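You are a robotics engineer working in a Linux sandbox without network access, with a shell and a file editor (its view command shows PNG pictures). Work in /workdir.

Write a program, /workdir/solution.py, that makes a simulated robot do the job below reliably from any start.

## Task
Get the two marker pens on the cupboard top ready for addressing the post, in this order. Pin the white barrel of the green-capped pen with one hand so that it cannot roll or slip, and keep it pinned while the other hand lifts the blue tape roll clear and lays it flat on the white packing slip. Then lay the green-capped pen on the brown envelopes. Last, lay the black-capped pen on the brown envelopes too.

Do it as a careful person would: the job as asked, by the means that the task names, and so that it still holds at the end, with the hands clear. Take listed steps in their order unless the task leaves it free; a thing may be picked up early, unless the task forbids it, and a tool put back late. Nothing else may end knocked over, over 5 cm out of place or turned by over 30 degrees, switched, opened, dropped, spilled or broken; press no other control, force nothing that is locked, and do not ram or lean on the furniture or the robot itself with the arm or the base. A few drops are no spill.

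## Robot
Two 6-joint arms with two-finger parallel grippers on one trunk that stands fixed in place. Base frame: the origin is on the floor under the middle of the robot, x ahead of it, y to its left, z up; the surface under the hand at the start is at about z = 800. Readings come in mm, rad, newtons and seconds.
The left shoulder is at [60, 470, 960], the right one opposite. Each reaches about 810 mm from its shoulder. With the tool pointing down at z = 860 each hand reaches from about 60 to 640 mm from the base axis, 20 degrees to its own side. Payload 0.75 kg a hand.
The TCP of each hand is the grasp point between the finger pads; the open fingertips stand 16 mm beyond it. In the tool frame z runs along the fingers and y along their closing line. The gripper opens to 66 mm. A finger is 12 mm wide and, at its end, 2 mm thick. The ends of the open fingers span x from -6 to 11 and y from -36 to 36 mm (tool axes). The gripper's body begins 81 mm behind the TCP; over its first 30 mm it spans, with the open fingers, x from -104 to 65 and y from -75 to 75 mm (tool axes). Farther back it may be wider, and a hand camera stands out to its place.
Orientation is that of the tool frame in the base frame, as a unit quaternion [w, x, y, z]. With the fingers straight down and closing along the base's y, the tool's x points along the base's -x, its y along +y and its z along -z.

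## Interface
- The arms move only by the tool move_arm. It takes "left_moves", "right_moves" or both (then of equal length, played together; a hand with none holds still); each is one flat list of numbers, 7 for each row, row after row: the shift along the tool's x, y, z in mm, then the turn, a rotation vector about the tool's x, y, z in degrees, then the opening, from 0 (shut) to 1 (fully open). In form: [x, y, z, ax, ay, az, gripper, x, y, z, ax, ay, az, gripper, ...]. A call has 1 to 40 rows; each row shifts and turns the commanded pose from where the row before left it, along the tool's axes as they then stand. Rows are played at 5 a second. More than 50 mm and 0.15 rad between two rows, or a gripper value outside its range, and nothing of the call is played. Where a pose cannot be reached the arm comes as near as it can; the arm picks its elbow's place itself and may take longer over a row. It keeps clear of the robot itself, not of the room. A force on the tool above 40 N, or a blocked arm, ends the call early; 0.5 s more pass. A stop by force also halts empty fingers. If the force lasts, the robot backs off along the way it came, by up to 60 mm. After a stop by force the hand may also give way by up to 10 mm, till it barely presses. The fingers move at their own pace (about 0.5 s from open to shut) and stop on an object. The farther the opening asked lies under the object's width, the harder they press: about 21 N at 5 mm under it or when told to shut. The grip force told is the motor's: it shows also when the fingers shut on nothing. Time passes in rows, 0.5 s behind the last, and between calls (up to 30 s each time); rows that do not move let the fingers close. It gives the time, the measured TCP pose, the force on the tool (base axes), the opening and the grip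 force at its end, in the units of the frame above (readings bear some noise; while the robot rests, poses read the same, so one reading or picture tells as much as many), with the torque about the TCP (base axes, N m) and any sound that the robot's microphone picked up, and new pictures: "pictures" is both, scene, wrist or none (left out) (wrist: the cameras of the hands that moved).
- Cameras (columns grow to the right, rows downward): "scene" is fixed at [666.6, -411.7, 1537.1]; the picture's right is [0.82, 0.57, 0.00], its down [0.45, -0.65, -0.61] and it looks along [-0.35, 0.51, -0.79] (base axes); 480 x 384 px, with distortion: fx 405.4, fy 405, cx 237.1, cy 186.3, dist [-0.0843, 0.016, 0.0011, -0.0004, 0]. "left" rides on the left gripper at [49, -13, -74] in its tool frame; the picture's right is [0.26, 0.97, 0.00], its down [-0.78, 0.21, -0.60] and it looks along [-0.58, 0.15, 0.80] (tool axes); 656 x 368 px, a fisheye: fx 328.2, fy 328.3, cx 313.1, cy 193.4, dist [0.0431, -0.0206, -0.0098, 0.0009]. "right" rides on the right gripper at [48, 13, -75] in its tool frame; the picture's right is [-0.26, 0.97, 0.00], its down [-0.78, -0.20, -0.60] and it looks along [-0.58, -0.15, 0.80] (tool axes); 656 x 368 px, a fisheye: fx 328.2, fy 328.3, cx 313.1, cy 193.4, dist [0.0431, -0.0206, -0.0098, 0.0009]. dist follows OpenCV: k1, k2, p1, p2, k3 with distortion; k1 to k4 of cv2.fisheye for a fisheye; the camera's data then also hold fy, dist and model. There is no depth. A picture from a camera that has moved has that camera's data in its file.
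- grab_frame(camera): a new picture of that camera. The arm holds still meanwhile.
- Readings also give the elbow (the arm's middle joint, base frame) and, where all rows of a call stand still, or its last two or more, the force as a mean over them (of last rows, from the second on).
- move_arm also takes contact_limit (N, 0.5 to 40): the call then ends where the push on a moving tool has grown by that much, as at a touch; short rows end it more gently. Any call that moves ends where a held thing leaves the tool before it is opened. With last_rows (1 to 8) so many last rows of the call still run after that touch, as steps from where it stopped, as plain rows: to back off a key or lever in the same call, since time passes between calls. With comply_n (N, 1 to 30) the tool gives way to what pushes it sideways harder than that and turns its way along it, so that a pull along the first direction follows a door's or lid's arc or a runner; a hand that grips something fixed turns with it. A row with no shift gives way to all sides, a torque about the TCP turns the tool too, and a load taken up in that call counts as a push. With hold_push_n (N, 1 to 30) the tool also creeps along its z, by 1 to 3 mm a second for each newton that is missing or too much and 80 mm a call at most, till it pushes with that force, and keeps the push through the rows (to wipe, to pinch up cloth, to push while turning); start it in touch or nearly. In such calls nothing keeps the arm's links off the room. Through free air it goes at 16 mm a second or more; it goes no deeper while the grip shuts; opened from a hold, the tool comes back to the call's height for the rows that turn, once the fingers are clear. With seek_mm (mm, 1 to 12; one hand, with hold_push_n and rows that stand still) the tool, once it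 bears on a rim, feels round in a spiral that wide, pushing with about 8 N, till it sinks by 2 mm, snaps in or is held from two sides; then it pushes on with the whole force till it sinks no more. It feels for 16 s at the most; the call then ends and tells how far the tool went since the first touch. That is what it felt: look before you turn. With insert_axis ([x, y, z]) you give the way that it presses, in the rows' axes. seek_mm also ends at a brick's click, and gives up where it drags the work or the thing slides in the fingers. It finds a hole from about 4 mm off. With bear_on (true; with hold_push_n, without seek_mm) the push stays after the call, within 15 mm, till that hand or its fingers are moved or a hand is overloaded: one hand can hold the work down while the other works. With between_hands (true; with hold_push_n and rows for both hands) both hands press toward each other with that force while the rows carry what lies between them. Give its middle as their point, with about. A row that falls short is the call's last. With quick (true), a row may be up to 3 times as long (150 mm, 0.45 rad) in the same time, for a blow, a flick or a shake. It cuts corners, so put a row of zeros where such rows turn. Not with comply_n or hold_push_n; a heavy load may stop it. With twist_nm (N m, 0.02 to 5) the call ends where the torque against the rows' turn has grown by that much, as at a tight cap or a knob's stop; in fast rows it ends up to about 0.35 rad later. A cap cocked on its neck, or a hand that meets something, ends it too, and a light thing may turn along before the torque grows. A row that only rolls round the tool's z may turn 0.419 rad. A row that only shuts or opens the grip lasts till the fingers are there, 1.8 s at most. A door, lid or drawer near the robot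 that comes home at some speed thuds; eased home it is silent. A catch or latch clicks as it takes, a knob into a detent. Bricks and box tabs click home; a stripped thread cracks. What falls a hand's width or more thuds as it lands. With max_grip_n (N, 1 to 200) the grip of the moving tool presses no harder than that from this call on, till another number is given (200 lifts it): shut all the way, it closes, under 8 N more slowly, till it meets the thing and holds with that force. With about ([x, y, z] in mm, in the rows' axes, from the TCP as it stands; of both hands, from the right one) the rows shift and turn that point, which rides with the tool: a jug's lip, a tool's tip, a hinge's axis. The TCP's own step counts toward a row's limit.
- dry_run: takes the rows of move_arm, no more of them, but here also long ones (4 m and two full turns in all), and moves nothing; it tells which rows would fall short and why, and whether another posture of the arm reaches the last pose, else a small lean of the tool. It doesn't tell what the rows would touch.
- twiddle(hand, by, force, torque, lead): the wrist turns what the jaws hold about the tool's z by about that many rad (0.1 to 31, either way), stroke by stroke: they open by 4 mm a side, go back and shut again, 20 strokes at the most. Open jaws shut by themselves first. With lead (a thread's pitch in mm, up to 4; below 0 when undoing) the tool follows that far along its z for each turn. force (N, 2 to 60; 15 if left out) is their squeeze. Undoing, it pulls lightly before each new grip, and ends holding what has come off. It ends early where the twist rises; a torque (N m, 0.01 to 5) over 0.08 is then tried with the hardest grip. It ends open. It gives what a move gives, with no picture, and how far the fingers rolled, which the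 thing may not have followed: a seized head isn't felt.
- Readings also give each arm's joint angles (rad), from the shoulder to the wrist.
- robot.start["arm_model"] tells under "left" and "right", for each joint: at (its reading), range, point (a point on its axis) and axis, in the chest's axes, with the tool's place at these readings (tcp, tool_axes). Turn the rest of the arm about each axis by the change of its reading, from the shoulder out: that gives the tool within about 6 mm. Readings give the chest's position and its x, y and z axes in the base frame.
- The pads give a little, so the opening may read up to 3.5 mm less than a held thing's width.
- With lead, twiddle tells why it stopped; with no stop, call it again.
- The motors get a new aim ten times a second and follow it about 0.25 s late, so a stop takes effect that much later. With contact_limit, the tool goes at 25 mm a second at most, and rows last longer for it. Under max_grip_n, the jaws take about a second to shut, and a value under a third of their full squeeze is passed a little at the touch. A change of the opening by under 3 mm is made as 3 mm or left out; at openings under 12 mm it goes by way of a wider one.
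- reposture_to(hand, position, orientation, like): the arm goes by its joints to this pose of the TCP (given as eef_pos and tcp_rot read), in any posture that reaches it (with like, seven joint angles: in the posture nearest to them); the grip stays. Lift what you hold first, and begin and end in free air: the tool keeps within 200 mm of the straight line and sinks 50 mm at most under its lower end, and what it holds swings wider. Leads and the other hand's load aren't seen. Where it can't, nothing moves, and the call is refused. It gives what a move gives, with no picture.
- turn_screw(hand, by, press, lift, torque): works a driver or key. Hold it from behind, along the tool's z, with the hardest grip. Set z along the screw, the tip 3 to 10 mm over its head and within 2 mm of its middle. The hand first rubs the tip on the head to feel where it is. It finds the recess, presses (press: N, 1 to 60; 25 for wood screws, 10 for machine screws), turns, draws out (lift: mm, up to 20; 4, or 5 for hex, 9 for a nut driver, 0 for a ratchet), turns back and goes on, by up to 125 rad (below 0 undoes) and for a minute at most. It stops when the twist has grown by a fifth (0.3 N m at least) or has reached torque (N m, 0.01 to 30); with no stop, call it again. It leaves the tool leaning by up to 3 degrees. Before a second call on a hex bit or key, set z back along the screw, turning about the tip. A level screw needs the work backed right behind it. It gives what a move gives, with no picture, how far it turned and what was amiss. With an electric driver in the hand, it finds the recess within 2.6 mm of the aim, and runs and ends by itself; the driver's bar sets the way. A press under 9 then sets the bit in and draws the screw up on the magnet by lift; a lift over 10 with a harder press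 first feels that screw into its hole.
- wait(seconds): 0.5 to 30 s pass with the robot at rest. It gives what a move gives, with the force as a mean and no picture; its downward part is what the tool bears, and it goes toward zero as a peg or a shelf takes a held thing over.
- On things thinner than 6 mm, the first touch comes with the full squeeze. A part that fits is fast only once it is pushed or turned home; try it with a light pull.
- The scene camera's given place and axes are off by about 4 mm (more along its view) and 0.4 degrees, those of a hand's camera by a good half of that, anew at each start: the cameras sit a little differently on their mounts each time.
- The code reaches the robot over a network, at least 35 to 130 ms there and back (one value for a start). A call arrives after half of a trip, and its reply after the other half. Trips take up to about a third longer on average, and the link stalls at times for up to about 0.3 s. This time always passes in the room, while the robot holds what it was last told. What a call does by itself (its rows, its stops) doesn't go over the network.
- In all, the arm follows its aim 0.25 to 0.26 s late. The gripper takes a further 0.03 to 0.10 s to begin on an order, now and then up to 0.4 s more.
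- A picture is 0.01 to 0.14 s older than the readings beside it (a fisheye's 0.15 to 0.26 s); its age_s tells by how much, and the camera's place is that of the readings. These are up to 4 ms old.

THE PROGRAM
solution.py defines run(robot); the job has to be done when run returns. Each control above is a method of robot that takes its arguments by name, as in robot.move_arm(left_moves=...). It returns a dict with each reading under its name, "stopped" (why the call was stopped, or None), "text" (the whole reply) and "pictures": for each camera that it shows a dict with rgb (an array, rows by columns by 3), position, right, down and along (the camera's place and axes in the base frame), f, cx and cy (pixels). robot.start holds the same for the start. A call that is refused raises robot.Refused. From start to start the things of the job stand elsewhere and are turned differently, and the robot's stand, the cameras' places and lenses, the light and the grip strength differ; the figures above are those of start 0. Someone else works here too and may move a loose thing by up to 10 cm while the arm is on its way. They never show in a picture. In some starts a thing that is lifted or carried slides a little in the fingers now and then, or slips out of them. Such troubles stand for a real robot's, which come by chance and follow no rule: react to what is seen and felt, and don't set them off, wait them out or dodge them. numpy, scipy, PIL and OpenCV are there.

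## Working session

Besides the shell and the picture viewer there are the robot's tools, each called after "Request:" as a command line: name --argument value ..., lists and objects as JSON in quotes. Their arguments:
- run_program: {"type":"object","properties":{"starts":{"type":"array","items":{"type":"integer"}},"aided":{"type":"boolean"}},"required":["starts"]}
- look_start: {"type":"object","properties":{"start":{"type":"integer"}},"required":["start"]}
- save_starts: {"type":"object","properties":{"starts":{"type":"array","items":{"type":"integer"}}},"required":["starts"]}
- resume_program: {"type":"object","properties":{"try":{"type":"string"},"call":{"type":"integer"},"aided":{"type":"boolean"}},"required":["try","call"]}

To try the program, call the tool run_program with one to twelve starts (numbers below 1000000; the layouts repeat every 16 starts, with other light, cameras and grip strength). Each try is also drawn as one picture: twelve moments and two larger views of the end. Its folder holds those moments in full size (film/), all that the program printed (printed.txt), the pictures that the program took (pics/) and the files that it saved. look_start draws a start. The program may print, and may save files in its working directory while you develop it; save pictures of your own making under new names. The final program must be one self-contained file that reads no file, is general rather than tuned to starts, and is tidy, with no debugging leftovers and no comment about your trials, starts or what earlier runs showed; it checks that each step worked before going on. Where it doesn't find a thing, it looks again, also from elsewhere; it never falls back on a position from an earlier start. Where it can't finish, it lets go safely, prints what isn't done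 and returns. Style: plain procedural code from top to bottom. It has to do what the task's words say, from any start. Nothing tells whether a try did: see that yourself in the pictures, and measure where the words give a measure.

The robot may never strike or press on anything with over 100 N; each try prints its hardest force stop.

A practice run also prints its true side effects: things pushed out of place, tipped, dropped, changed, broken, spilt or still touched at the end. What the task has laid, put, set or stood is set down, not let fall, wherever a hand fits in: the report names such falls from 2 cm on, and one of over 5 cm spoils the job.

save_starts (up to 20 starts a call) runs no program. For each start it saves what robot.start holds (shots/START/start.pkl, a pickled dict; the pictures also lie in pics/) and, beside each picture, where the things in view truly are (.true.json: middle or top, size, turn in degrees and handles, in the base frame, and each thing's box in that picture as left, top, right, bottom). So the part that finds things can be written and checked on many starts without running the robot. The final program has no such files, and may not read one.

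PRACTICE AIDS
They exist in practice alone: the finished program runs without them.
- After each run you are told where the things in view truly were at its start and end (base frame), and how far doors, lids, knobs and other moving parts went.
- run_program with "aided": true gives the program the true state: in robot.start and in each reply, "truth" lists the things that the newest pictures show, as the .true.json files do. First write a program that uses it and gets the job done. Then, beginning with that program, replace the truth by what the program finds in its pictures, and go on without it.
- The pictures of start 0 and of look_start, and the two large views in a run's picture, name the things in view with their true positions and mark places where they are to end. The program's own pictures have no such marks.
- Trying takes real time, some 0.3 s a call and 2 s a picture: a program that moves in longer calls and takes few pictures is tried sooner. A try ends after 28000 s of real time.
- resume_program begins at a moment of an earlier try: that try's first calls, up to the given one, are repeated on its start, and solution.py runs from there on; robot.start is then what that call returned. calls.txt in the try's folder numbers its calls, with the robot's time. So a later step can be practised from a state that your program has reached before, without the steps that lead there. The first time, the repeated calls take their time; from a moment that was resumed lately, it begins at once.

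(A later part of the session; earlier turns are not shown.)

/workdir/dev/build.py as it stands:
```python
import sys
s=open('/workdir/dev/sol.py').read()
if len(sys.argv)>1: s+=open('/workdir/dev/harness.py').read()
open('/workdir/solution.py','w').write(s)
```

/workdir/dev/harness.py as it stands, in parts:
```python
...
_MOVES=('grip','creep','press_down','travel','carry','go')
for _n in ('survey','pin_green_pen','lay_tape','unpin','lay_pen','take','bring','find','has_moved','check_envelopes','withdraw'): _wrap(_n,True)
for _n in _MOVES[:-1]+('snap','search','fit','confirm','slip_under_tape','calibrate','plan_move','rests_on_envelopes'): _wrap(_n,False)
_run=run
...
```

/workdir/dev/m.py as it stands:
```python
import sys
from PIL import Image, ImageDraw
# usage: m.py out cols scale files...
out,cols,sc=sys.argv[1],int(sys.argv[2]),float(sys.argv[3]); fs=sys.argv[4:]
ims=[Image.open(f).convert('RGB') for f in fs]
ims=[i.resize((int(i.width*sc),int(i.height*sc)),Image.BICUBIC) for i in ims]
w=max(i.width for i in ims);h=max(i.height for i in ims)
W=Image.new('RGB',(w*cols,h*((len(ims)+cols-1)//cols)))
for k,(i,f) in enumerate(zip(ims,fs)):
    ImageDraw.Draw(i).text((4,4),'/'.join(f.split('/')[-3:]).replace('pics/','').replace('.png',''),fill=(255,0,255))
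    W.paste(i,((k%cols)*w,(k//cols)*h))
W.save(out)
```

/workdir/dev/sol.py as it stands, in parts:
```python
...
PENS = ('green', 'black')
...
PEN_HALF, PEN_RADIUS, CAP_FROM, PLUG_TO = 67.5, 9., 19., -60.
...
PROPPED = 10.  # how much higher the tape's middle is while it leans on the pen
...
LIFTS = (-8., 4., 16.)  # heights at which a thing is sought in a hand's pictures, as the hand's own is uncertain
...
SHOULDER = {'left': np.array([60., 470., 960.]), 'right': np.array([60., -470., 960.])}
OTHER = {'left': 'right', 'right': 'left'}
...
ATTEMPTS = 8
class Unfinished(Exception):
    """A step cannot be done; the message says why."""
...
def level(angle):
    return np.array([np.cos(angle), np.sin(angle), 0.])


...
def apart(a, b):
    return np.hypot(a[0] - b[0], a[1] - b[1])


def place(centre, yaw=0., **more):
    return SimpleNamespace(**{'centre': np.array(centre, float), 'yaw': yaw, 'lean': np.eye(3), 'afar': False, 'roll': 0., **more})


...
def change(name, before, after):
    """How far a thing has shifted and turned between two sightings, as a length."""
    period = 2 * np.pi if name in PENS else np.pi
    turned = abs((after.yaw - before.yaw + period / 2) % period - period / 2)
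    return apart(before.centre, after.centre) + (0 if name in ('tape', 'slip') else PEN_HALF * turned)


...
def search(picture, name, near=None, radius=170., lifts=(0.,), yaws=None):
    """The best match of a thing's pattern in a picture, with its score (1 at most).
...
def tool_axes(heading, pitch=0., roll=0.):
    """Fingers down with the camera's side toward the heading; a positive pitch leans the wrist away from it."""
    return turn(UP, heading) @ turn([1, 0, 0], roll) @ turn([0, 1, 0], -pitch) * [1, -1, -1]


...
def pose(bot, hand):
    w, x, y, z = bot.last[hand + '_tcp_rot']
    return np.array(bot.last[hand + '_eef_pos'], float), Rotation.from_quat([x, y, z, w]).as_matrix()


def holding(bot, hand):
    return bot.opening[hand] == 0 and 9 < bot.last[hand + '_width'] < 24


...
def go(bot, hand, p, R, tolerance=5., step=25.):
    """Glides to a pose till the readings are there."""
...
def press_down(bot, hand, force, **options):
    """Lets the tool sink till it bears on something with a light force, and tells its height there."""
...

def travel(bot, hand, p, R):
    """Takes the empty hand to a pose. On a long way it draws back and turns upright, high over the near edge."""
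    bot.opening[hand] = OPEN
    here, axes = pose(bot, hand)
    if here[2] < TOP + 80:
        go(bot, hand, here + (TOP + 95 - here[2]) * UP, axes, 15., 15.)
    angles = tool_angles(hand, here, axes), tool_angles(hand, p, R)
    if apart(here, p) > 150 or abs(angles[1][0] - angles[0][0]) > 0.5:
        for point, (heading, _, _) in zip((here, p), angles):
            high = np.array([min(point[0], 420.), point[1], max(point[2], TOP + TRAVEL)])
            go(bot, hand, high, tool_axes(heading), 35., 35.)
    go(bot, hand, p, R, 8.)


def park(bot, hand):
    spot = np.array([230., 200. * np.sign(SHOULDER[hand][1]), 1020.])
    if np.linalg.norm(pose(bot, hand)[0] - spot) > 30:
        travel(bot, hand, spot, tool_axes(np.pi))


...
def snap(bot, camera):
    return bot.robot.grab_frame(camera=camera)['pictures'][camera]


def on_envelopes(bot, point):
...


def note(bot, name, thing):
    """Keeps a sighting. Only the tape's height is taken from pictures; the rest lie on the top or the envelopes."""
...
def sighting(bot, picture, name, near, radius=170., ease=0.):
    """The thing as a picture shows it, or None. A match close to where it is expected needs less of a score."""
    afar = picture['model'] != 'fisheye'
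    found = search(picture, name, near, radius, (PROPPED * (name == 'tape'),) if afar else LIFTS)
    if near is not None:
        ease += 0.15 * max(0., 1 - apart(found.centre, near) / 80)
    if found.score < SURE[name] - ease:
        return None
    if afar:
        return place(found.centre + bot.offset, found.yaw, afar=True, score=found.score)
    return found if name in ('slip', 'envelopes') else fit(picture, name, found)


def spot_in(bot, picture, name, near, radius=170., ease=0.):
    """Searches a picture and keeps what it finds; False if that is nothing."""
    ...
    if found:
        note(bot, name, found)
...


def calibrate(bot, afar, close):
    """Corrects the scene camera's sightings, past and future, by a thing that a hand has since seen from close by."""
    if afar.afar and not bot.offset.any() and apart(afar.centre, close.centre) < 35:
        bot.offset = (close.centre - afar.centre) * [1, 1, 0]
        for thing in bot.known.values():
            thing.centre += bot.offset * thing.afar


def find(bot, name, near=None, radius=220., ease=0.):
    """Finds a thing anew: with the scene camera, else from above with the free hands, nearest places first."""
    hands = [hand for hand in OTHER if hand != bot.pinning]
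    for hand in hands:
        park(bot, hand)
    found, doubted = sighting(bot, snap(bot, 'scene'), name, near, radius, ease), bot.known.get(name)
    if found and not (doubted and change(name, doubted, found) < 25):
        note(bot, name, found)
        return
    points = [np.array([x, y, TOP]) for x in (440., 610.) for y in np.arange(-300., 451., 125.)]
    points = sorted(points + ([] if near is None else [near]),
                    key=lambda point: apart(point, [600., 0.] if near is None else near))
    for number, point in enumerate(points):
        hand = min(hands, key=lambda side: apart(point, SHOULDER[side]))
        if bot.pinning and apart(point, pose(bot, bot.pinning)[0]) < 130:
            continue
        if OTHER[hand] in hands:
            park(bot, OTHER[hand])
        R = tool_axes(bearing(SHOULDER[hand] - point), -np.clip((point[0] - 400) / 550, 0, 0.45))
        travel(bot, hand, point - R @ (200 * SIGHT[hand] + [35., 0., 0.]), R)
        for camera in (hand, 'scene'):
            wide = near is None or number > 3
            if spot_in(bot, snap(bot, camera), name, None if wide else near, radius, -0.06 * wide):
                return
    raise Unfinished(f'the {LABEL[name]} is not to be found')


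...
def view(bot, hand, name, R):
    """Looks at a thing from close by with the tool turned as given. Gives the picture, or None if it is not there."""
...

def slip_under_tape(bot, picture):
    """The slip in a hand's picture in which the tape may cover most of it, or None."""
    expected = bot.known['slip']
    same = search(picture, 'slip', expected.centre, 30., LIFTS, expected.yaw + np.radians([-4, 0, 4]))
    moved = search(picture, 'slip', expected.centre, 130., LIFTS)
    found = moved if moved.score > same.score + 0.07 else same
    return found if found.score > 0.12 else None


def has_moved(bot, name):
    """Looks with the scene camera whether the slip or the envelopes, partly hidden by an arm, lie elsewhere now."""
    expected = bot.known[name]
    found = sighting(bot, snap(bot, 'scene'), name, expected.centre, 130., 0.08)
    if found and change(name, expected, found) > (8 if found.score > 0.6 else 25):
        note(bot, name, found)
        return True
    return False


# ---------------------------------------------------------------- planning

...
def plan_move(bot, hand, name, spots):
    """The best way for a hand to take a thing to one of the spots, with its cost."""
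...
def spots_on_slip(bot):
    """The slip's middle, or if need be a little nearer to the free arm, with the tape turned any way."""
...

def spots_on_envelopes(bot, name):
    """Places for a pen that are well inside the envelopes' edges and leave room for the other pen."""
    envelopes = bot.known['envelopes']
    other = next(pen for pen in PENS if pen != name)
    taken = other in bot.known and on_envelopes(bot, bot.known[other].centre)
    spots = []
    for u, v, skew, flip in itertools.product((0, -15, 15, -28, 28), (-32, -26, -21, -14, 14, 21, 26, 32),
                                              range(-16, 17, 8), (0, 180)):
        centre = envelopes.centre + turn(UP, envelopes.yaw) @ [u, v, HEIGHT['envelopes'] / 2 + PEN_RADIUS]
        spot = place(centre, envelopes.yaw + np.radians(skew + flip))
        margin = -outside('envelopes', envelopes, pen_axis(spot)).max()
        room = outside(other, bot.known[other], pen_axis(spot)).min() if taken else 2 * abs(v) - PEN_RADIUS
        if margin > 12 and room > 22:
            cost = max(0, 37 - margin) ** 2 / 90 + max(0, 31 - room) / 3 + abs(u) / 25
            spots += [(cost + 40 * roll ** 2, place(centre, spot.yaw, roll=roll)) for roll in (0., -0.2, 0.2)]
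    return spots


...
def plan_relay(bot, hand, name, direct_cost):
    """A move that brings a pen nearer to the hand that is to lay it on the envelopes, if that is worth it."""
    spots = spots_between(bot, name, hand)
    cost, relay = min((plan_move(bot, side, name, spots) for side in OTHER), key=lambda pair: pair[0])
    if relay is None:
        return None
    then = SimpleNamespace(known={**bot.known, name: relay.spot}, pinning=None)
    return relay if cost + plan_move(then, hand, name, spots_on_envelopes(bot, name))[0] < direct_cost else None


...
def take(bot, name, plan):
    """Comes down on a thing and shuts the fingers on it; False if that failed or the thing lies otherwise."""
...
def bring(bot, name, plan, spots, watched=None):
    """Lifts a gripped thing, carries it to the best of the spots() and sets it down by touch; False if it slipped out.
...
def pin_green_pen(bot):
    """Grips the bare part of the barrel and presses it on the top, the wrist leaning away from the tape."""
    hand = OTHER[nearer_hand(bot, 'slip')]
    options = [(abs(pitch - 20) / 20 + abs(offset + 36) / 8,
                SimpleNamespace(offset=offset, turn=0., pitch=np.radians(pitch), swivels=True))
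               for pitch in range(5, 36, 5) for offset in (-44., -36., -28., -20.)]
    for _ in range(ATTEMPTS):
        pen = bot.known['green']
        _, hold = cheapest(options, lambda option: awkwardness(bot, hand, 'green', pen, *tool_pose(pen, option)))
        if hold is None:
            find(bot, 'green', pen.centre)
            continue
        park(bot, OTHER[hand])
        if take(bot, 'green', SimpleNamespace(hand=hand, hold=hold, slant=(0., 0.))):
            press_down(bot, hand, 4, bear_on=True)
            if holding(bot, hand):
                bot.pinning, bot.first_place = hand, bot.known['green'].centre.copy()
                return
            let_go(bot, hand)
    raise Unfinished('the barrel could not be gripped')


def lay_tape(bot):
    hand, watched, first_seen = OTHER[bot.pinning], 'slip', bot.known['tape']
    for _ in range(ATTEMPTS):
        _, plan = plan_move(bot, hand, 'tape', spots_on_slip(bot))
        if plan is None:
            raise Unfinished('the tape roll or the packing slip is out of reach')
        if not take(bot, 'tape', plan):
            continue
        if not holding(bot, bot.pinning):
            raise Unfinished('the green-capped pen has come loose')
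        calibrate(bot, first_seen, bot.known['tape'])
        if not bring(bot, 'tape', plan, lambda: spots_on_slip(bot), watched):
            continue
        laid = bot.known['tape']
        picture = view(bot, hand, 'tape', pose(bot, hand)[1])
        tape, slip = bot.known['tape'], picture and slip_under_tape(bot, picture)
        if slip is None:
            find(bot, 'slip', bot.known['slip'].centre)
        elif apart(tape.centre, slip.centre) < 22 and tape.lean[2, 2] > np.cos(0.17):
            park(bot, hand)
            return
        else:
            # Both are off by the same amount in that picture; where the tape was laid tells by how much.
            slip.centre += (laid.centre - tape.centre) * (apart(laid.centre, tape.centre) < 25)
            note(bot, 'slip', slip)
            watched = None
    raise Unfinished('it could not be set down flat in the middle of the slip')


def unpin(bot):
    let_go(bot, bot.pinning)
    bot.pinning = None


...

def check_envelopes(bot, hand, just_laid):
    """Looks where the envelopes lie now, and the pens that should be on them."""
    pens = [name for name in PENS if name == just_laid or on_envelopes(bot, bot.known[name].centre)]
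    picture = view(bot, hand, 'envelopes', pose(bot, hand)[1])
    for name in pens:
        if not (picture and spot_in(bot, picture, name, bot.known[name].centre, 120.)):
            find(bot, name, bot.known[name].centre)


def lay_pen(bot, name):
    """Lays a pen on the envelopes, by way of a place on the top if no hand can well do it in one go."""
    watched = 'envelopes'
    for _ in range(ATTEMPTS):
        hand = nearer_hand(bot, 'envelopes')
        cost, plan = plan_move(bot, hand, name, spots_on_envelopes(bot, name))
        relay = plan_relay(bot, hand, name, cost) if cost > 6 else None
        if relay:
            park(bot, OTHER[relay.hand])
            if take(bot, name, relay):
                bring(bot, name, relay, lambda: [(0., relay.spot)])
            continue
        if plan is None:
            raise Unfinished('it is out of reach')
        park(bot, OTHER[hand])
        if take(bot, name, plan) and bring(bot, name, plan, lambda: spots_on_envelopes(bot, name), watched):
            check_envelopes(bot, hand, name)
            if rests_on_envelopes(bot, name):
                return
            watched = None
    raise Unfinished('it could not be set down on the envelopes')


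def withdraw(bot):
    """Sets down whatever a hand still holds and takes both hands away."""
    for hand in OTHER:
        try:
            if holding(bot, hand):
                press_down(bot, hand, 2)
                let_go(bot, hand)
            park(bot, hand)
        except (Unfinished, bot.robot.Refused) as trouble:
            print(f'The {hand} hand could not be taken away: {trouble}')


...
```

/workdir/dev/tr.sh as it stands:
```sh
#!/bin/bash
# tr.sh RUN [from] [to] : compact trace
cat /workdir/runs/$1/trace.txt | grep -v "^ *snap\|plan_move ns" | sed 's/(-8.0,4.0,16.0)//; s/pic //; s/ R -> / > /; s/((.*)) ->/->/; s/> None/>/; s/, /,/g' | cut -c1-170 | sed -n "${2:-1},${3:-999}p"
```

```bash
cd /workdir/runs && for k in 9 11; do ../dev/tr.sh 009_start$k | sed -n '/^lay_tape/,/} lay_tape/p' | grep -v "creep\|grip\|} \|press_down" | cut -c1-130; done;  ../dev/tr.sh 009_start12 | sed -n '/^lay_pen black/,$p' | grep -v "creep\|} \|press_down\|snap" | cut -c1-140 | sed -n 14,90p
```

```text
lay_tape  {
 plan_move left tape -> (3.5,[left off47 turn90 pitch-20 slant[60,0] <[470,154,812] y60>])  (0s)
 take tape [left off47 turn90 pitch-20 slant[60,0] <[470,154,812] y60>] {
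  travel left [388,-22,906] > @[388.9,-22.3,905.0] [150,-20,0] F[10,-18,-2] w65.9 t54 #38
  search tape [460,-48,822] 170.0  -> <[450,-48,816] y0 s0.74> 
  fit tape <[450,-48,816] y0 s0.74> -> <[448,-46,820] y0 a0.93 l14> 
   search tape [448,-46,820] 22.0 [-3,7,17] (0.0) -> <[442,-44,830] y0 s0.43> 
   fit tape <[442,-44,830] y0 s0.43> -> <[454,-49,823] y0 a0.88 l15> 
  confirm left tape -> True 
 calibrate <[460,-48,822] y0 s0.87> <[454,-49,823] y0 a0.88 l15> -> 
 bring tape [left off47 turn90 pitch-20 slant[60,0] <[470,154,812] y60>] slip {
  carry left [486,194,868] > True @[485.3,195.0,876.1] [150,-20,0] F[16,-11,-4] w17.6 t92 #77
  has_moved slip {
   search slip [464,153,800] 130.0 (0.0) -> <[472,155,800] y340 s0.19> 
 travel left [391,179,895] > @[392.0,177.9,898.7] [150,-21,0] F[9,-9,-1] w65.6 t119 #97
 search tape [464,153,812] 170.0  -> <[452,155,804] y0 s0.96> 
 fit tape <[452,155,804] y0 s0.96> -> <[451,155,807] y0 a0.93 l4> 
  search slip [464,153,800] 30.0  [6,6,6] -> <[450,153,792] y344 s0.09> 
  search slip [464,153,800] 130.0  -> <[404,87,816] y4 s0.16> 
 slip_under_tape -> 
 find slip [464,153,800] {
  travel left [230,200,1020] > @[228.2,198.8,1020.2] [180,0,0] F[9,-12,3] w65.6 t124 #101
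  search slip [464,153,800] 220.0 (0.0) -> <[466,151,800] y340 s0.28> 
  travel left [389,179,968] > @[389.0,179.0,967.7] [142,-7,0] F[13,-12,2] w65.6 t129 #106
  search slip [464,153,800] 220.0  -> <[466,115,792] y256 s0.21> 
  search slip [464,153,800] 220.0 (0.0) -> <[468,151,800] y340 s0.26> 
  travel left [370,218,972] > @[370.7,216.1,973.3] [144,-5,0] F[12,-10,0] w65.6 t132 #109
  search slip [464,153,800] 220.0  -> <[394,129,816] y4 s0.18> 
  search slip [464,153,800] 220.0 (0.0) -> <[468,151,800] y340 s0.27> 
  travel left [374,106,972] > @[375.0,105.7,971.3] [134,-4,0] F[-12,15,-6] w65.6 t136 #113
  search slip [464,153,800] 220.0  -> <[442,149,792] y164 s0.26> 
  search slip [464,153,800] 220.0 (0.0) -> <[466,151,800] y340 s0.29> 
 plan_move left tape -> (0.1,[left off47 turn-90 pitch0 slant[0,0] <[459,150,812] y0>])  (0s)
 take tape [left off47 turn-90 pitch0 slant[0,0] <[459,150,812] y0>] {
  travel left [470,118,912] > @[469.8,118.6,912.8] [270,3,-3] F[-10,8,1] w65.6 t145 #118
  search tape [451,155,807] 170.0  -> <[449,151,804] y0 s0.93> 
  fit tape <[449,151,804] y0 s0.93> -> <[450,147,812] y0 a0.91 l4> 
   search tape [450,147,812] 22.0 [-11,-1,9] (0.0) -> <[454,147,812] y0 s0.78> 
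   fit tape <[454,147,812] y0 s0.78> -> <[456,147,814] y0 a0.93 l4> 
  confirm left tape -> True 
 calibrate <[460,-48,822] y0 s0.87> <[456,147,814] y0 a0.93 l4> -> 
 bring tape [left off47 turn-90 pitch0 slant[0,0] <[459,150,812] y0>] slip {
  carry left [506,152,865] > True @[505.0,152.5,869.5] [270,0,0] F[-2,2,-7] w17.4 t167 #142
  has_moved slip {
   search slip [459,150,800] 130.0 (0.0) -> <[465,152,800] y340 s0.26> 
 travel left [471,108,917] > @[471.6,109.0,918.9] [270,0,0] F[15,-14,-1] w65.9 t193 #161
 search tape [459,150,812] 170.0  -> <[455,146,816] y0 s0.94> 
 fit tape <[455,146,816] y0 s0.94> -> <[454,147,814] y0 a0.91 l3> 
  search slip [459,150,800] 30.0  [6,6,6] -> <[451,144,804] y344 s0.16> 
  search slip [459,150,800] 130.0  -> <[459,120,792] y76 s0.17> 
 slip_under_tape -> <[451,144,804] y344 s0.16> 
 travel left [230,200,1020] > @[227.8,201.5,1021.8] [180,0,0] F[6,-10,5] w65.9 t200 #165
lay_tape  {
 plan_move left tape -> (1.0,[left off47 turn-90 pitch0 slant[90,0] <[514,248,812] y120>])  (0s)
 take tape [left off47 turn-90 pitch0 slant[90,0] <[514,248,812] y120>] {
  travel left [436,57,926] > @[437.3,57.1,926.9] [0,0,0] F[-18,18,-3] w66.1 t58 #39
  search tape [394,44,822] 170.0  -> <[406,44,816] y0 s0.92> 
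  fit tape <[406,44,816] y0 s0.92> -> <[406,43,816] y0 a0.91 l10> 
   search tape [406,43,816] 22.0 [-6,4,14] (0.0) -> <[404,47,826] y0 s0.65> 
   fit tape <[404,47,826] y0 s0.65> -> <[400,43,820] y0 a0.92 l11> 
  confirm left tape -> True 
 calibrate <[394,44,822] y0 s0.69> <[400,43,820] y0 a0.92 l11> -> 
 bring tape [left off47 turn-90 pitch0 slant[90,0] <[514,248,812] y120>] slip {
  carry left [494,286,864] > True @[494.7,286.4,883.7] [30,0,0] F[-17,5,-3] w17.5 t85 #65
  has_moved slip {
   search slip [520,247,800] 130.0 (0.0) -> <[516,249,800] y68 s0.42> 
 travel left [550,279,917] > @[551.3,278.3,919.8] [30,0,0] F[-5,1,4] w66.1 t111 #84
 search tape [520,247,812] 170.0  -> <[524,253,804] y0 s0.97> 
 fit tape <[524,253,804] y0 s0.97> -> <[525,252,805] y0 a0.91 l2> 
  search slip [520,247,800] 30.0  [1,1,1] -> <[524,251,792] y64 s0.11> 
  search slip [520,247,800] 130.0  -> <[526,251,792] y244 s0.16> 
 slip_under_tape -> 
 find slip [520,247,800] {
  travel left [230,200,1020] > @[227.8,199.3,1020.2] [180,0,0] F[0,-2,-7] w66.1 t120 #88
  search slip [520,247,800] 220.0 (0.0) -> <[514,249,800] y68 s0.28> 
  travel left [426,263,960] > @[425.9,264.5,958.8] [154,-13,0] F[14,-7,1] w66.1 t126 #93
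  search slip [520,247,800] 220.0  -> <[526,245,804] y64 s0.24> 
  search slip [520,247,800] 220.0 (0.0) -> <[514,249,800] y68 s0.28> 
 plan_move left tape -> (0.0,[left off47 turn-90 pitch0 slant[120,0] <[520,247,812] y120>])  (0s)
 take tape [left off47 turn-90 pitch0 slant[120,0] <[520,247,812] y120>] {
  travel left [552,281,911] > @[549.6,280.6,906.7] [30,2,0] F[-20,7,-3] w66.1 t135 #98
  search tape [525,252,805] 170.0  -> <[525,250,804] y0 s0.97> 
  fit tape <[525,250,804] y0 s0.97> -> <[527,250,808] y0 a0.91 l2> 
   search tape [527,250,808] 22.0 [-15,-5,5] (0.0) -> <[521,244,808] y0 s0.77> 
   fit tape <[521,244,808] y0 s0.77> -> <[521,247,811] y0 a0.93 l3> 
  confirm left tape -> True 
 calibrate <[394,44,822] y0 s0.69> <[521,247,811] y0 a0.93 l3> -> 
 bring tape [left off47 turn-90 pitch0 slant[120,0] <[520,247,812] y120>] slip {
  carry left [494,287,865] > True @[494.5,287.5,880.7] [30,0,0] F[-12,6,-2] w17.5 t159 #124
  has_moved slip {
   search slip [520,247,800] 130.0 (0.0) -> <[514,249,800] y68 s0.41> 
 travel left [550,281,916] > @[550.8,281.0,918.1] [30,0,0] F[-20,7,-3] w66.1 t184 #143
 search tape [520,247,812] 170.0  -> <[526,251,804] y0 s0.97> 
 fit tape <[526,251,804] y0 s0.97> -> <[526,252,807] y0 a0.91 l2> 
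  search slip [520,247,800] 30.0  [1,1,1] -> <[524,251,792] y64 s0.13> 
  search slip [520,247,800] 130.0  -> <[496,243,792] y156 s0.16> 
 slip_under_tape -> <[524,251,792] y64 s0.13> 
 travel left [230,200,1020] > @[227.5,199.8,1018.5] [180,0,0] F[0,-2,-7] w66.1 t193 #147
 bring black [left off0 turn180 pitch29 slant[-10,0] <[398,-30,809] y160>] {
  carry left [390,-27,864] > True @[389.7,-27.3,876.5] [-20,29,0] F[-5,11,-4] w15.7 t328 #237
  grip left 32.0 -> @[392.5,-27.9,820.8] [-20,29,0] F[0,5,-2] w31.7 t349 #250
 plan_move right black -> (10.7,[right off-30 turn0 pitch10 slant[0,0] <[584,-99,823] y104>])  (8s)
 plan_move left black -> (0.6,[left off0 turn180 pitch20 slant[0,0] <[398,-30,809] y160>])  (0s)
 plan_move right black -> (0.2,[right off0 turn180 pitch10 slant[0,0] <[398,-100,809] y160>])  (0s)
 travel left [230,200,1020] > @[230.6,200.6,1020.1] [180,0,0] F[8,-11,2] w65.8 t380 #260
 take black [right off0 turn180 pitch10 slant[0,0] <[398,-100,809] y160>] {
  travel right [416,-50,919] > @[416.5,-49.7,918.3] [340,10,0] F[12,15,-2] w65.8 t389 #264
  search black [398,-30,809] 170.0  -> <[404,-32,813] y164 s0.81> 
  fit black <[404,-32,813] y164 s0.81> -> <[405,-30,802] y165 a0.63> 
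   search black [405,-30,809] 22.0 [-10,0,10] (2.9) -> <[397,-24,799] y165 s0.59> 
   fit black <[397,-24,799] y165 s0.59> -> <[400,-25,795] y165 a0.64> 
  confirm right black -> True 
  grip right 0 -> @[396.7,-23.4,820.6] [345,10,0] F[-3,-2,4] w15.7 t420 #286
 bring black [right off0 turn180 pitch10 slant[0,0] <[398,-100,809] y160>] {
  carry right [394,-98,867] > True @[393.5,-99.3,871.9] [340,10,0] F[0,1,-7] w15.7 t431 #297
  grip right 32.0 -> @[393.7,-100.4,820.5] [340,10,0] F[-5,-5,0] w31.7 t450 #308
 plan_move right black -> (9.6,[right off-30 turn0 pitch10 slant[0,0] <[584,-99,823] y104>])  (7s)
 plan_move left black -> (2.6,[left off0 turn180 pitch29 slant[-10,0] <[398,-30,809] y160>])  (0s)
 plan_move right black -> (0.2,[right off0 turn0 pitch10 slant[0,0] <[398,-100,809] y160>])  (0s)
 take black [right off-30 turn0 pitch10 slant[0,0] <[584,-99,823] y104>] {
  travel right [380,-79,919] > @[379.7,-79.4,918.2] [160,10,0] F[2,2,6] w65.8 t481 #318
  search black [398,-100,809] 170.0  -> <[402,-102,813] y160 s0.95> 
  fit black <[402,-102,813] y160 s0.95> -> <[402,-102,804] y159 a0.84> 
   search black [402,-102,809] 22.0 [-10,0,10] (2.8) -> <[398,-108,799] y159 s0.10> 
   fit black <[398,-108,799] y159 s0.10> -> <[395,-108,783] y157 a-0.74> 
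  confirm right black -> False 
 plan_move right black -> (9.6,[right off-30 turn0 pitch10 slant[0,0] <[584,-99,823] y104>])  (7s)
 plan_move left black -> (2.8,[left off0 turn180 pitch29 slant[-10,0] <[398,-30,809] y160>])  (0s)
 plan_move right black -> (0.2,[right off0 turn0 pitch10 slant[0,0] <[398,-100,809] y160>])  (0s)
 take black [right off-30 turn0 pitch10 slant[0,0] <[584,-99,823] y104>] {
  travel right [384,-82,919] > @[386.9,-80.0,921.0] [159,9,-1] F[15,16,-2] w65.8 t508 #327
  search black [402,-102,809] 170.0  -> <[438,-170,813] y164 s0.51> 
  find black [402,-102,809] {
   travel right [230,-200,1020] > @[227.1,-201.2,1022.8] [180,0,0] F[4,9,3] w65.8 t513 #331
   search black [402,-102,809] 220.0 (0.0) -> <[428,-164,809] y164 s0.72> 
 plan_move right black -> (10.1,[right off-15 turn0 pitch10 slant[0,0] <[588,-113,823] y96>])  (7s)
 plan_move left black -> (8.6,[left off55 turn180 pitch36 slant[-20,-6] <[398,-100,809] y140>])  (1s)
 plan_move right black -> (0.2,[right off0 turn180 pitch10 slant[0,0] <[398,-100,809] y160>])  (0s)
 take black [right off0 turn180 pitch10 slant[0,0] <[398,-100,809] y160>] {
  travel right [447,-193,919] > @[449.3,-193.2,922.9] [344,10,0] F[3,0,5] w65.8 t537 #335
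  search black [427,-174,809] 170.0  -> <[435,-182,801] y168 s0.79> 
  fit black <[435,-182,801] y168 s0.79> -> <[435,-182,798] y168 a0.61> 
   search black [435,-182,809] 22.0 [-10,0,10] (2.9) -> <[431,-176,809] y168 s0.56> 
   fit black <[431,-176,809] y168 s0.56> -> <[429,-175,797] y168 a0.64> 
  confirm right black -> True 
  grip right 0 -> @[424.4,-174.8,819.9] [348,10,0] F[-5,-6,4] w15.7 t566 #356
 bring black [right off0 turn180 pitch10 slant[0,0] <[398,-100,809] y160>] {
  carry right [394,-98,866] > True @[393.6,-97.7,884.9] [340,10,0] F[-10,-14,-1] w15.7 t577 #367
  grip right 32.0 -> @[392.3,-98.0,819.1] [341,10,-1] F[1,0,0] w31.7 t596 #378
 plan_move right black -> (9.6,[right off-30 turn0 pitch10 slant[0,0] <[584,-99,823] y104>])  (7s)
 plan_move left black -> (2.6,[left off0 turn180 pitch29 slant[-10,0] <[398,-30,809] y160>])  (0s)
 plan_move right black -> (0.2,[right off0 turn0 pitch10 slant[0,0] <[398,-100,809] y160>])  (0s)
 take black [right off-30 turn0 pitch10 slant[0,0] <[584,-99,823] y104>] {
  travel right [380,-79,919] > @[379.5,-78.4,919.3] [160,10,0] F[-4,-3,3] w65.8 t626 #388
  search black [398,-100,809] 170.0  -> <[398,-100,813] y160 s0.92> 
  fit black <[398,-100,813] y160 s0.92> -> <[399,-101,803] y159 a0.83> 
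   search black [399,-101,809] 22.0 [-10,0,10] (2.8) -> <[397,-107,799] y159 s0.49> 
   fit black <[397,-107,799] y159 s0.49> -> <[396,-105,796] y160 a0.76> 
  confirm right black -> True 
  grip right 0 -> @[428.4,-116.6,817.1] [160,10,0] F[-1,-2,5] w15.7 t657 #410
 bring black [right off-30 turn0 pitch10 slant[0,0] <[584,-99,823] y104>] envelopes {
   STOP #418 stopped in row 3 (right hand): the held thing left the tool; the commanded pose is now the measured one
  carry right [590,-133,863] > False @[462.0,-116.2,886.6] [159,9,-2] F[4,3,1] w0.0 t666 #418
  find black [462,-116,800] {
   travel right [230,-200,1020] > @[227.1,-201.5,1022.8] [180,0,0] F[4,8,5] w65.8 t670 #421
   search black [462,-116,800] 220.0 (0.0) -> <[440,-90,809] y148 s0.72> 
 plan_move right black -> (10.0,[right off0 turn0 pitch20 slant[-10,0] <[584,-99,823] y104>])  (7s)
 plan_move left black -> (3.3,[left off0 turn180 pitch36 slant[0,0] <[398,-65,809] y160>])  (0s)
 plan_move right black -> (0.2,[right off0 turn0 pitch10 slant[0,0] <[398,-100,809] y140>])  (0s)
 take black [right off0 turn0 pitch10 slant[0,0] <[398,-100,809] y140>] {
  travel right [426,-76,919] > @[427.4,-76.6,922.3] [147,10,0] F[-2,-2,3] w65.8 t690 #425
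  search black [440,-100,809] 170.0  -> <[446,-104,801] y152 s0.93> 
  fit black <[446,-104,801] y152 s0.93> -> <[443,-102,800] y152 a0.83> 
   search black [443,-102,809] 22.0 [-10,0,10] (2.6) -> <[441,-104,809] y152 s0.70> 
   fit black <[441,-104,809] y152 s0.70> -> <[439,-102,804] y152 a0.79> 
```

```bash
cd /workdir/runs && python ../dev/m.py ../dev/v.png 2 1 009_start1/pics/105_left.png 009_start10/pics/109_left.png 009_start10/pics/189_right.png 009_start10/pics/364_right.png 008_start5/pics/216_right.png 009_start1/film/11_212s.png
```

```text
(no output)
```

View /workdir/dev/v.png

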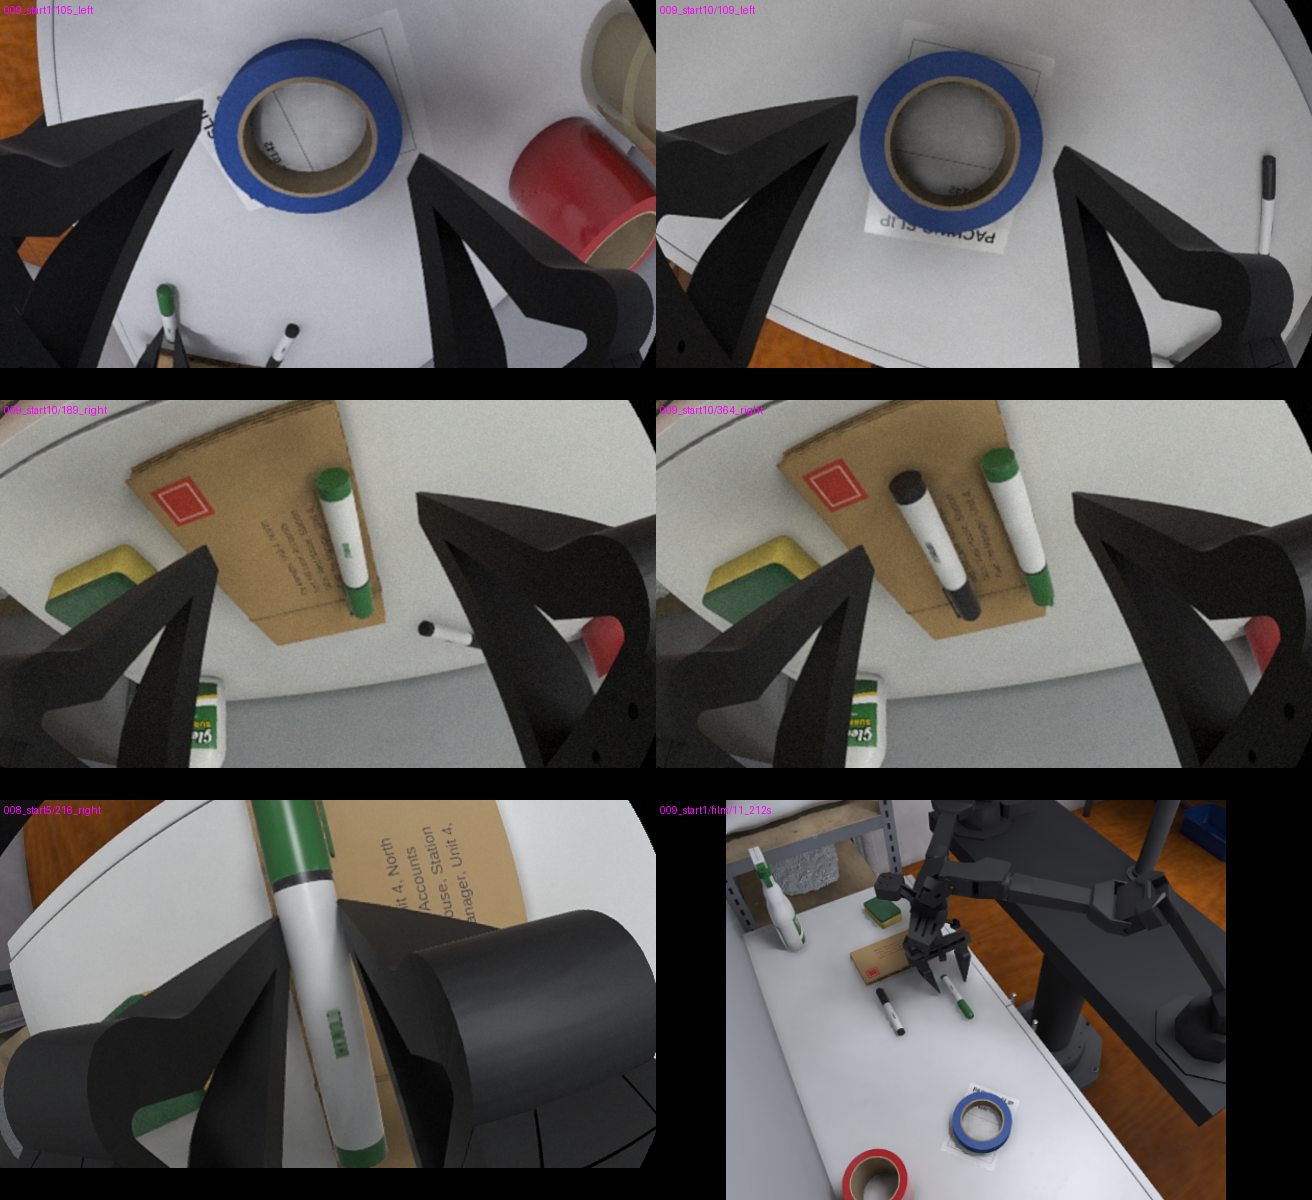

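```bash
cd /workdir/dev
python - <<'E'
s=open('sol.py').read()
def rep(a,b,new):
    global s
    i=s.index(a); j=s.index(b,i); s=s[:i]+new+s[j:]
def sub(a,b):
    global s
    assert s.count(a)==1,(a,s.count(a)); s=s.replace(a,b)
sub("""    found = search(picture, name, near, radius, (PROPPED * (name == 'tape'),) if afar else LIFTS)
""","""    lifts = LIFTS if not afar else (PROPPED if name == 'tape' and not bot.pinning else 0.,)
    found = search(picture, name, near, radius, lifts)
""")
rep("def calibrate(","def find(",'''def calibrate(bot, seen, felt):
    """Corrects the scene camera's sightings, past and future, halfway toward where a hand has had the same thing."""
    if seen.afar and apart(seen.centre, felt.centre) < 35:
        correction = (felt.centre - seen.centre) * [0.5, 0.5, 0]
        bot.offset += correction
        for thing in bot.known.values():
            thing.centre += correction * thing.afar


''')
sub("""        if bot.pinning and apart(point, pose(bot, bot.pinning)[0]) < 130:
            continue
""","""        if apart(point, on_free_side(bot, hand, point, 110.)) > 0:
            continue
""")
sub("def travel(bot, hand, p, R):",'''def on_free_side(bot, hand, point, distance):
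    """The point, shifted if need be to the hand's own side of the pinning hand, by that distance at least."""
    if bot.pinning != OTHER[hand]:
        return point
    side = np.array([0., np.sign(SHOULDER[hand][1]), 0.])
    return point + side * max(0., distance - side @ (point - pose(bot, bot.pinning)[0]))


def travel(bot, hand, p, R):''')
sub("go(bot, hand, high, tool_axes(heading), 35., 35.)","go(bot, hand, on_free_side(bot, hand, high, 160.), tool_axes(heading), 35., 35.)")
rep("def slip_under_tape(","# ---------------------------------------------------------------- planning",'''def has_moved(bot, name):
    """Looks with the scene camera whether the slip or the envelopes, which may be partly hidden, lie elsewhere now."""
    expected = bot.known[name]
    found = sighting(bot, snap(bot, 'scene'), name, expected.centre, 130., 0.1)
    if found and change(name, expected, found) > (14 if expected.afar and found.score > 0.6 else 30):
        note(bot, name, found)
        return True
    return False


''')
sub("return relay if cost + plan_move(then, hand, name, spots_on_envelopes(bot, name))[0] < direct_cost else None",
    "cost += plan_move(then, hand, name, spots_on_envelopes(bot, name))[0]\n    return relay if cost + 1.5 < direct_cost else None")
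sub("press_down(bot, hand, 4, bear_on=True)","press_down(bot, hand, 5, bear_on=True)")
rep("def lay_tape(","def unpin(",'''def tape_miss(bot, hand):
    """How far the tape just laid is from the slip's middle; infinite unless it lies flat."""
    laid = bot.known['tape']
    view(bot, hand, 'tape', pose(bot, hand)[1])
    tape = bot.known['tape']
    park(bot, hand)
    has_moved(bot, 'slip')
    seen = bot.known['slip'].afar and sighting(bot, snap(bot, 'scene'), 'tape', tape.centre)
    miss = apart((seen or tape).centre, bot.known['slip'].centre)
    if seen and apart(tape.centre, laid.centre) < 20:
        calibrate(bot, seen, laid)
    return miss if tape.lean[2, 2] > np.cos(0.17) else np.inf


def lay_tape(bot):
    hand, first_seen, tolerance = OTHER[bot.pinning], bot.known['tape'], 20.
    for _ in range(ATTEMPTS):
        _, plan = plan_move(bot, hand, 'tape', spots_on_slip(bot))
        if plan is None:
            raise Unfinished('the tape roll or the packing slip is out of reach')
        if not take(bot, 'tape', plan):
            continue
        if not holding(bot, bot.pinning):
            raise Unfinished('the green-capped pen has come loose')
        if not bot.offset.any():
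            calibrate(bot, first_seen, bot.known['tape'])
        if bring(bot, 'tape', plan, lambda: spots_on_slip(bot), 'slip'):
            if tape_miss(bot, hand) < tolerance:
                return
            tolerance = 32.  # still well on the slip, and better than handling it yet again
    raise Unfinished('it could not be set down flat in the middle of the slip')


''')
rep("def check_envelopes(","def lay_pen(",'''def check_envelopes(bot, hand, just_laid):
    """Looks where the envelopes lie now, and the pens that should be on them."""
    laid = place(bot.known[just_laid].centre, bot.known[just_laid].yaw)
    pens = [name for name in PENS if name == just_laid or on_envelopes(bot, bot.known[name].centre)]
    picture = view(bot, hand, 'envelopes', pose(bot, hand)[1])
    missing = [name for name in pens if not (picture and spot_in(bot, picture, name, bot.known[name].centre, 120.))]
    for name in missing:
        find(bot, name, bot.known[name].centre)
    # All in one picture is off by the same amount, and the line on which the pen was laid tells most of it.
    across = level(laid.yaw + np.pi / 2)
    error = (laid.centre - bot.known[just_laid].centre) @ across
    if not missing and abs(error) < 20:
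        for name in (*pens, 'envelopes'):
            bot.known[name].centre += 0.7 * error * across


''')
sub("    for hand in OTHER:\n        try:","    for hand in sorted(OTHER, key=lambda side: side == bot.pinning):\n        try:")
sub("max(0, 31 - room) / 3","max(0, 35 - room) / 3")
sub("if taken else 2 * abs(v) - PEN_RADIUS","if taken else abs(v) + 17")
sub("(-32, -26, -21, -14, 14, 21, 26, 32)","(-36, -30, -24, -18, -10, 10, 18, 24, 30, 36)")
open('sol.py','w').write(s)
s=open('harness.py').read()
sub("'slip_under_tape',",""); sub("'has_moved',","'has_moved','tape_miss',")
open('harness.py','w').write(s)
E
timeout 570 python fake.py | sed 's/gR(p[23]0 s-*0 r-*0 o34 d[0-9]* t[0-9.]* //'; python build.py debug
```

```text
(0, None)  n140 4s tL(p-3 s0 r-11 o45 d440 t2.3>1.9)>2.3) gR(p20 s0 r0 o2 d554 t2.4>0.7 m39) bR(p-39 s20 r6 o54 d585 t-1.3>1.8 m27)  
(1, None)  n188 6s tL(p-5 s0 r-9 o45 d443 t2.2>1.7)>2.2) gR(p-30 s10 r0 o13 d579 t-0.7>1.2 m39) bL(p36 s-10 r6 o1 d583 t-2.0>-1.4) bR(p-20 s0 r0 o13 d570 t-0.2>1.0 m27)  {'table': (15.06, 118)}
(2, None)  n182 6s tL(p-3 s0 r-11 o45 d440 t2.3>2.1)>2.3) gR(p-20 s0 r0 o2 d558 t-0.8>0.9 m39) bL(p29 s-10 r6 o14 d582 t-1.9>-2.2) bR(p10 s-0 r0 o1 d559 t2.2>0.6 m27)  
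(3, None)  n183 4s tL(p-3 s0 r11 o45 d461 t-0.3>-0.2)>2.3) gR(p-20 s0 r0 o2 d558 t-0.8>0.9 m39) bL(p29 s0 r0 o2 d577 t2.3>2.1) bR(p10 s-0 r-0 o1 d548 t-1.7>-2.4 m27)  
(4, None)  n184 6s tL(p-3 s0 r-11 o45 d440 t2.3>2.2)>2.3) gR(p-20 s0 r0 o2 d558 t-0.8>0.5 m39) bL(p29 s10 r-6 o1 d573 t1.8>1.8) bR(p-10 s0 r0 o1 d539 t1.0>0.2 m27)  
(5, None)  n138 2s tL(p-3 s0 r-11 o45 d474 t2.2>2.3)>2.2) gR(p10 s-0 r0 o1 d544 t2.4>0.7 m39) bR(p29 s0 r0 o2 d570 t-2.6>-1.7 m27)  
(6, None)  n140 6s tL(p-3 s0 r-11 o45 d474 t2.2>1.2)>2.2) gR(p-10 s0 r0 o1 d547 t-0.7>0.8 m39) bR(p-20 s0 r6 o29 d547 t-0.5>1.0 m27)  
(7, None)  n142 5s tL(p-3 s0 r-11 o45 d440 t2.3>1.2)>2.3) gR(p-20 s0 r0 o2 d558 t-0.8>1.0 m39) bR(p-30 s10 r0 o53 d571 t-0.4>1.4 m27)  
(8, None)  n183 4s tL(p-3 s0 r-11 o45 d440 t2.3>2.2)>2.3) gR(p-20 s0 r0 o2 d558 t-0.8>1.1 m39) bL(p36 s-10 r0 o28 d573 t2.5>1.8) bR(p10 s-0 r-0 o1 d548 t-1.7>-2.3 m27)  {'table': (15.88, 114)}
(9, None)  n140 7s tL(p-3 s0 r-11 o45 d581 t2.1>2.3)>1.9) gR(p-20 s0 r0 o2 d488 t-1.2>0.4 m39) bR(p29 s-10 r6 o54 d584 t-2.2>-2.1 m26)  
(10, None)  n142 6s tL(p-3 s0 r-11 o45 d581 t2.1>1.9)>1.9) gR(p-20 s0 r0 o2 d488 t-1.2>0.3 m39) bR(p-39 s0 r6 o1 d577 t-0.7>1.5 m27)  
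(11, None)  n181 10s tL(p-3 s0 r-11 o45 d474 t2.2>2.2)>2.2) gR(p20 s0 r0 o2 d516 t2.2>2.3 m39) bL(p-30 s0 r0 o2 d533 t0.7>0.1) bR(p20 s0 r0 o2 d500 t1.6>2.2 m27)  
(12, None)  n183 26s tL(p-3 s0 r11 o45 d462 t-0.3>-0.2)>2.3) gR(p20 s-0 r-0 o2 d554 t2.4>1.7 m32) bL(p29 s10 r0 o2 d572 t2.1>2.2) bR(p10 s0 r0 o14 d552 t1.1>1.9 m39)  
(13, None)  n188 7s tL(p-3 s0 r11 o45 d462 t-0.3>0.1)>2.3) gR(p-20 s0 r0 o2 d558 t-0.8>0.9 m39) bL(p10 s0 r6 o1 d554 t-1.9>-2.2) bR(p-20 s0 r0 o2 d551 t-0.6>0.8 m27)  
(14, None)  n183 5s tL(p-3 s0 r-11 o45 d440 t2.3>2.0)>2.3) gR(p-20 s-0 r0 o2 d558 t-0.8>1.0 m39) bL(p36 s-0 r0 o2 d583 t2.6>1.6) bR(p10 s0 r0 o1 d565 t-2.1>-2.3 m27)  {'table': (15.88, 114)}
(15, None)  n186 7s tL(p-5 s0 r-9 o45 d443 t2.2>1.4)>2.2) gR(p-30 s10 r0 o13 d579 t-0.7>1.2 m39) bL(p29 s10 r-6 o1 d576 t2.1>1.9) bR(p20 s0 r0 o2 d585 t-2.1>-2.2 m27)  
```

```bash
cd /workdir; ls; ls dev; wc -l dev/sol.py solution.py
```

```text
dev
pics
runs
shots
solution.py
start0
aided.py
build.py
cam.py
carve.py
fake.py
fr.pkl
fr.py
harness.py
m.py
mont.py
pl.py
pt.py
sb.py
scene0.png
scene1.png
scene2.png
scene3.png
show.py
sol.py
sol_v1.py
stats.py
t1.py
t2.py
tf.py
tr.sh
tv.py
v.png
v1.png
v2.png
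vis.py
vv.py
  943 dev/sol.py
  990 solution.py
 1933 total
```

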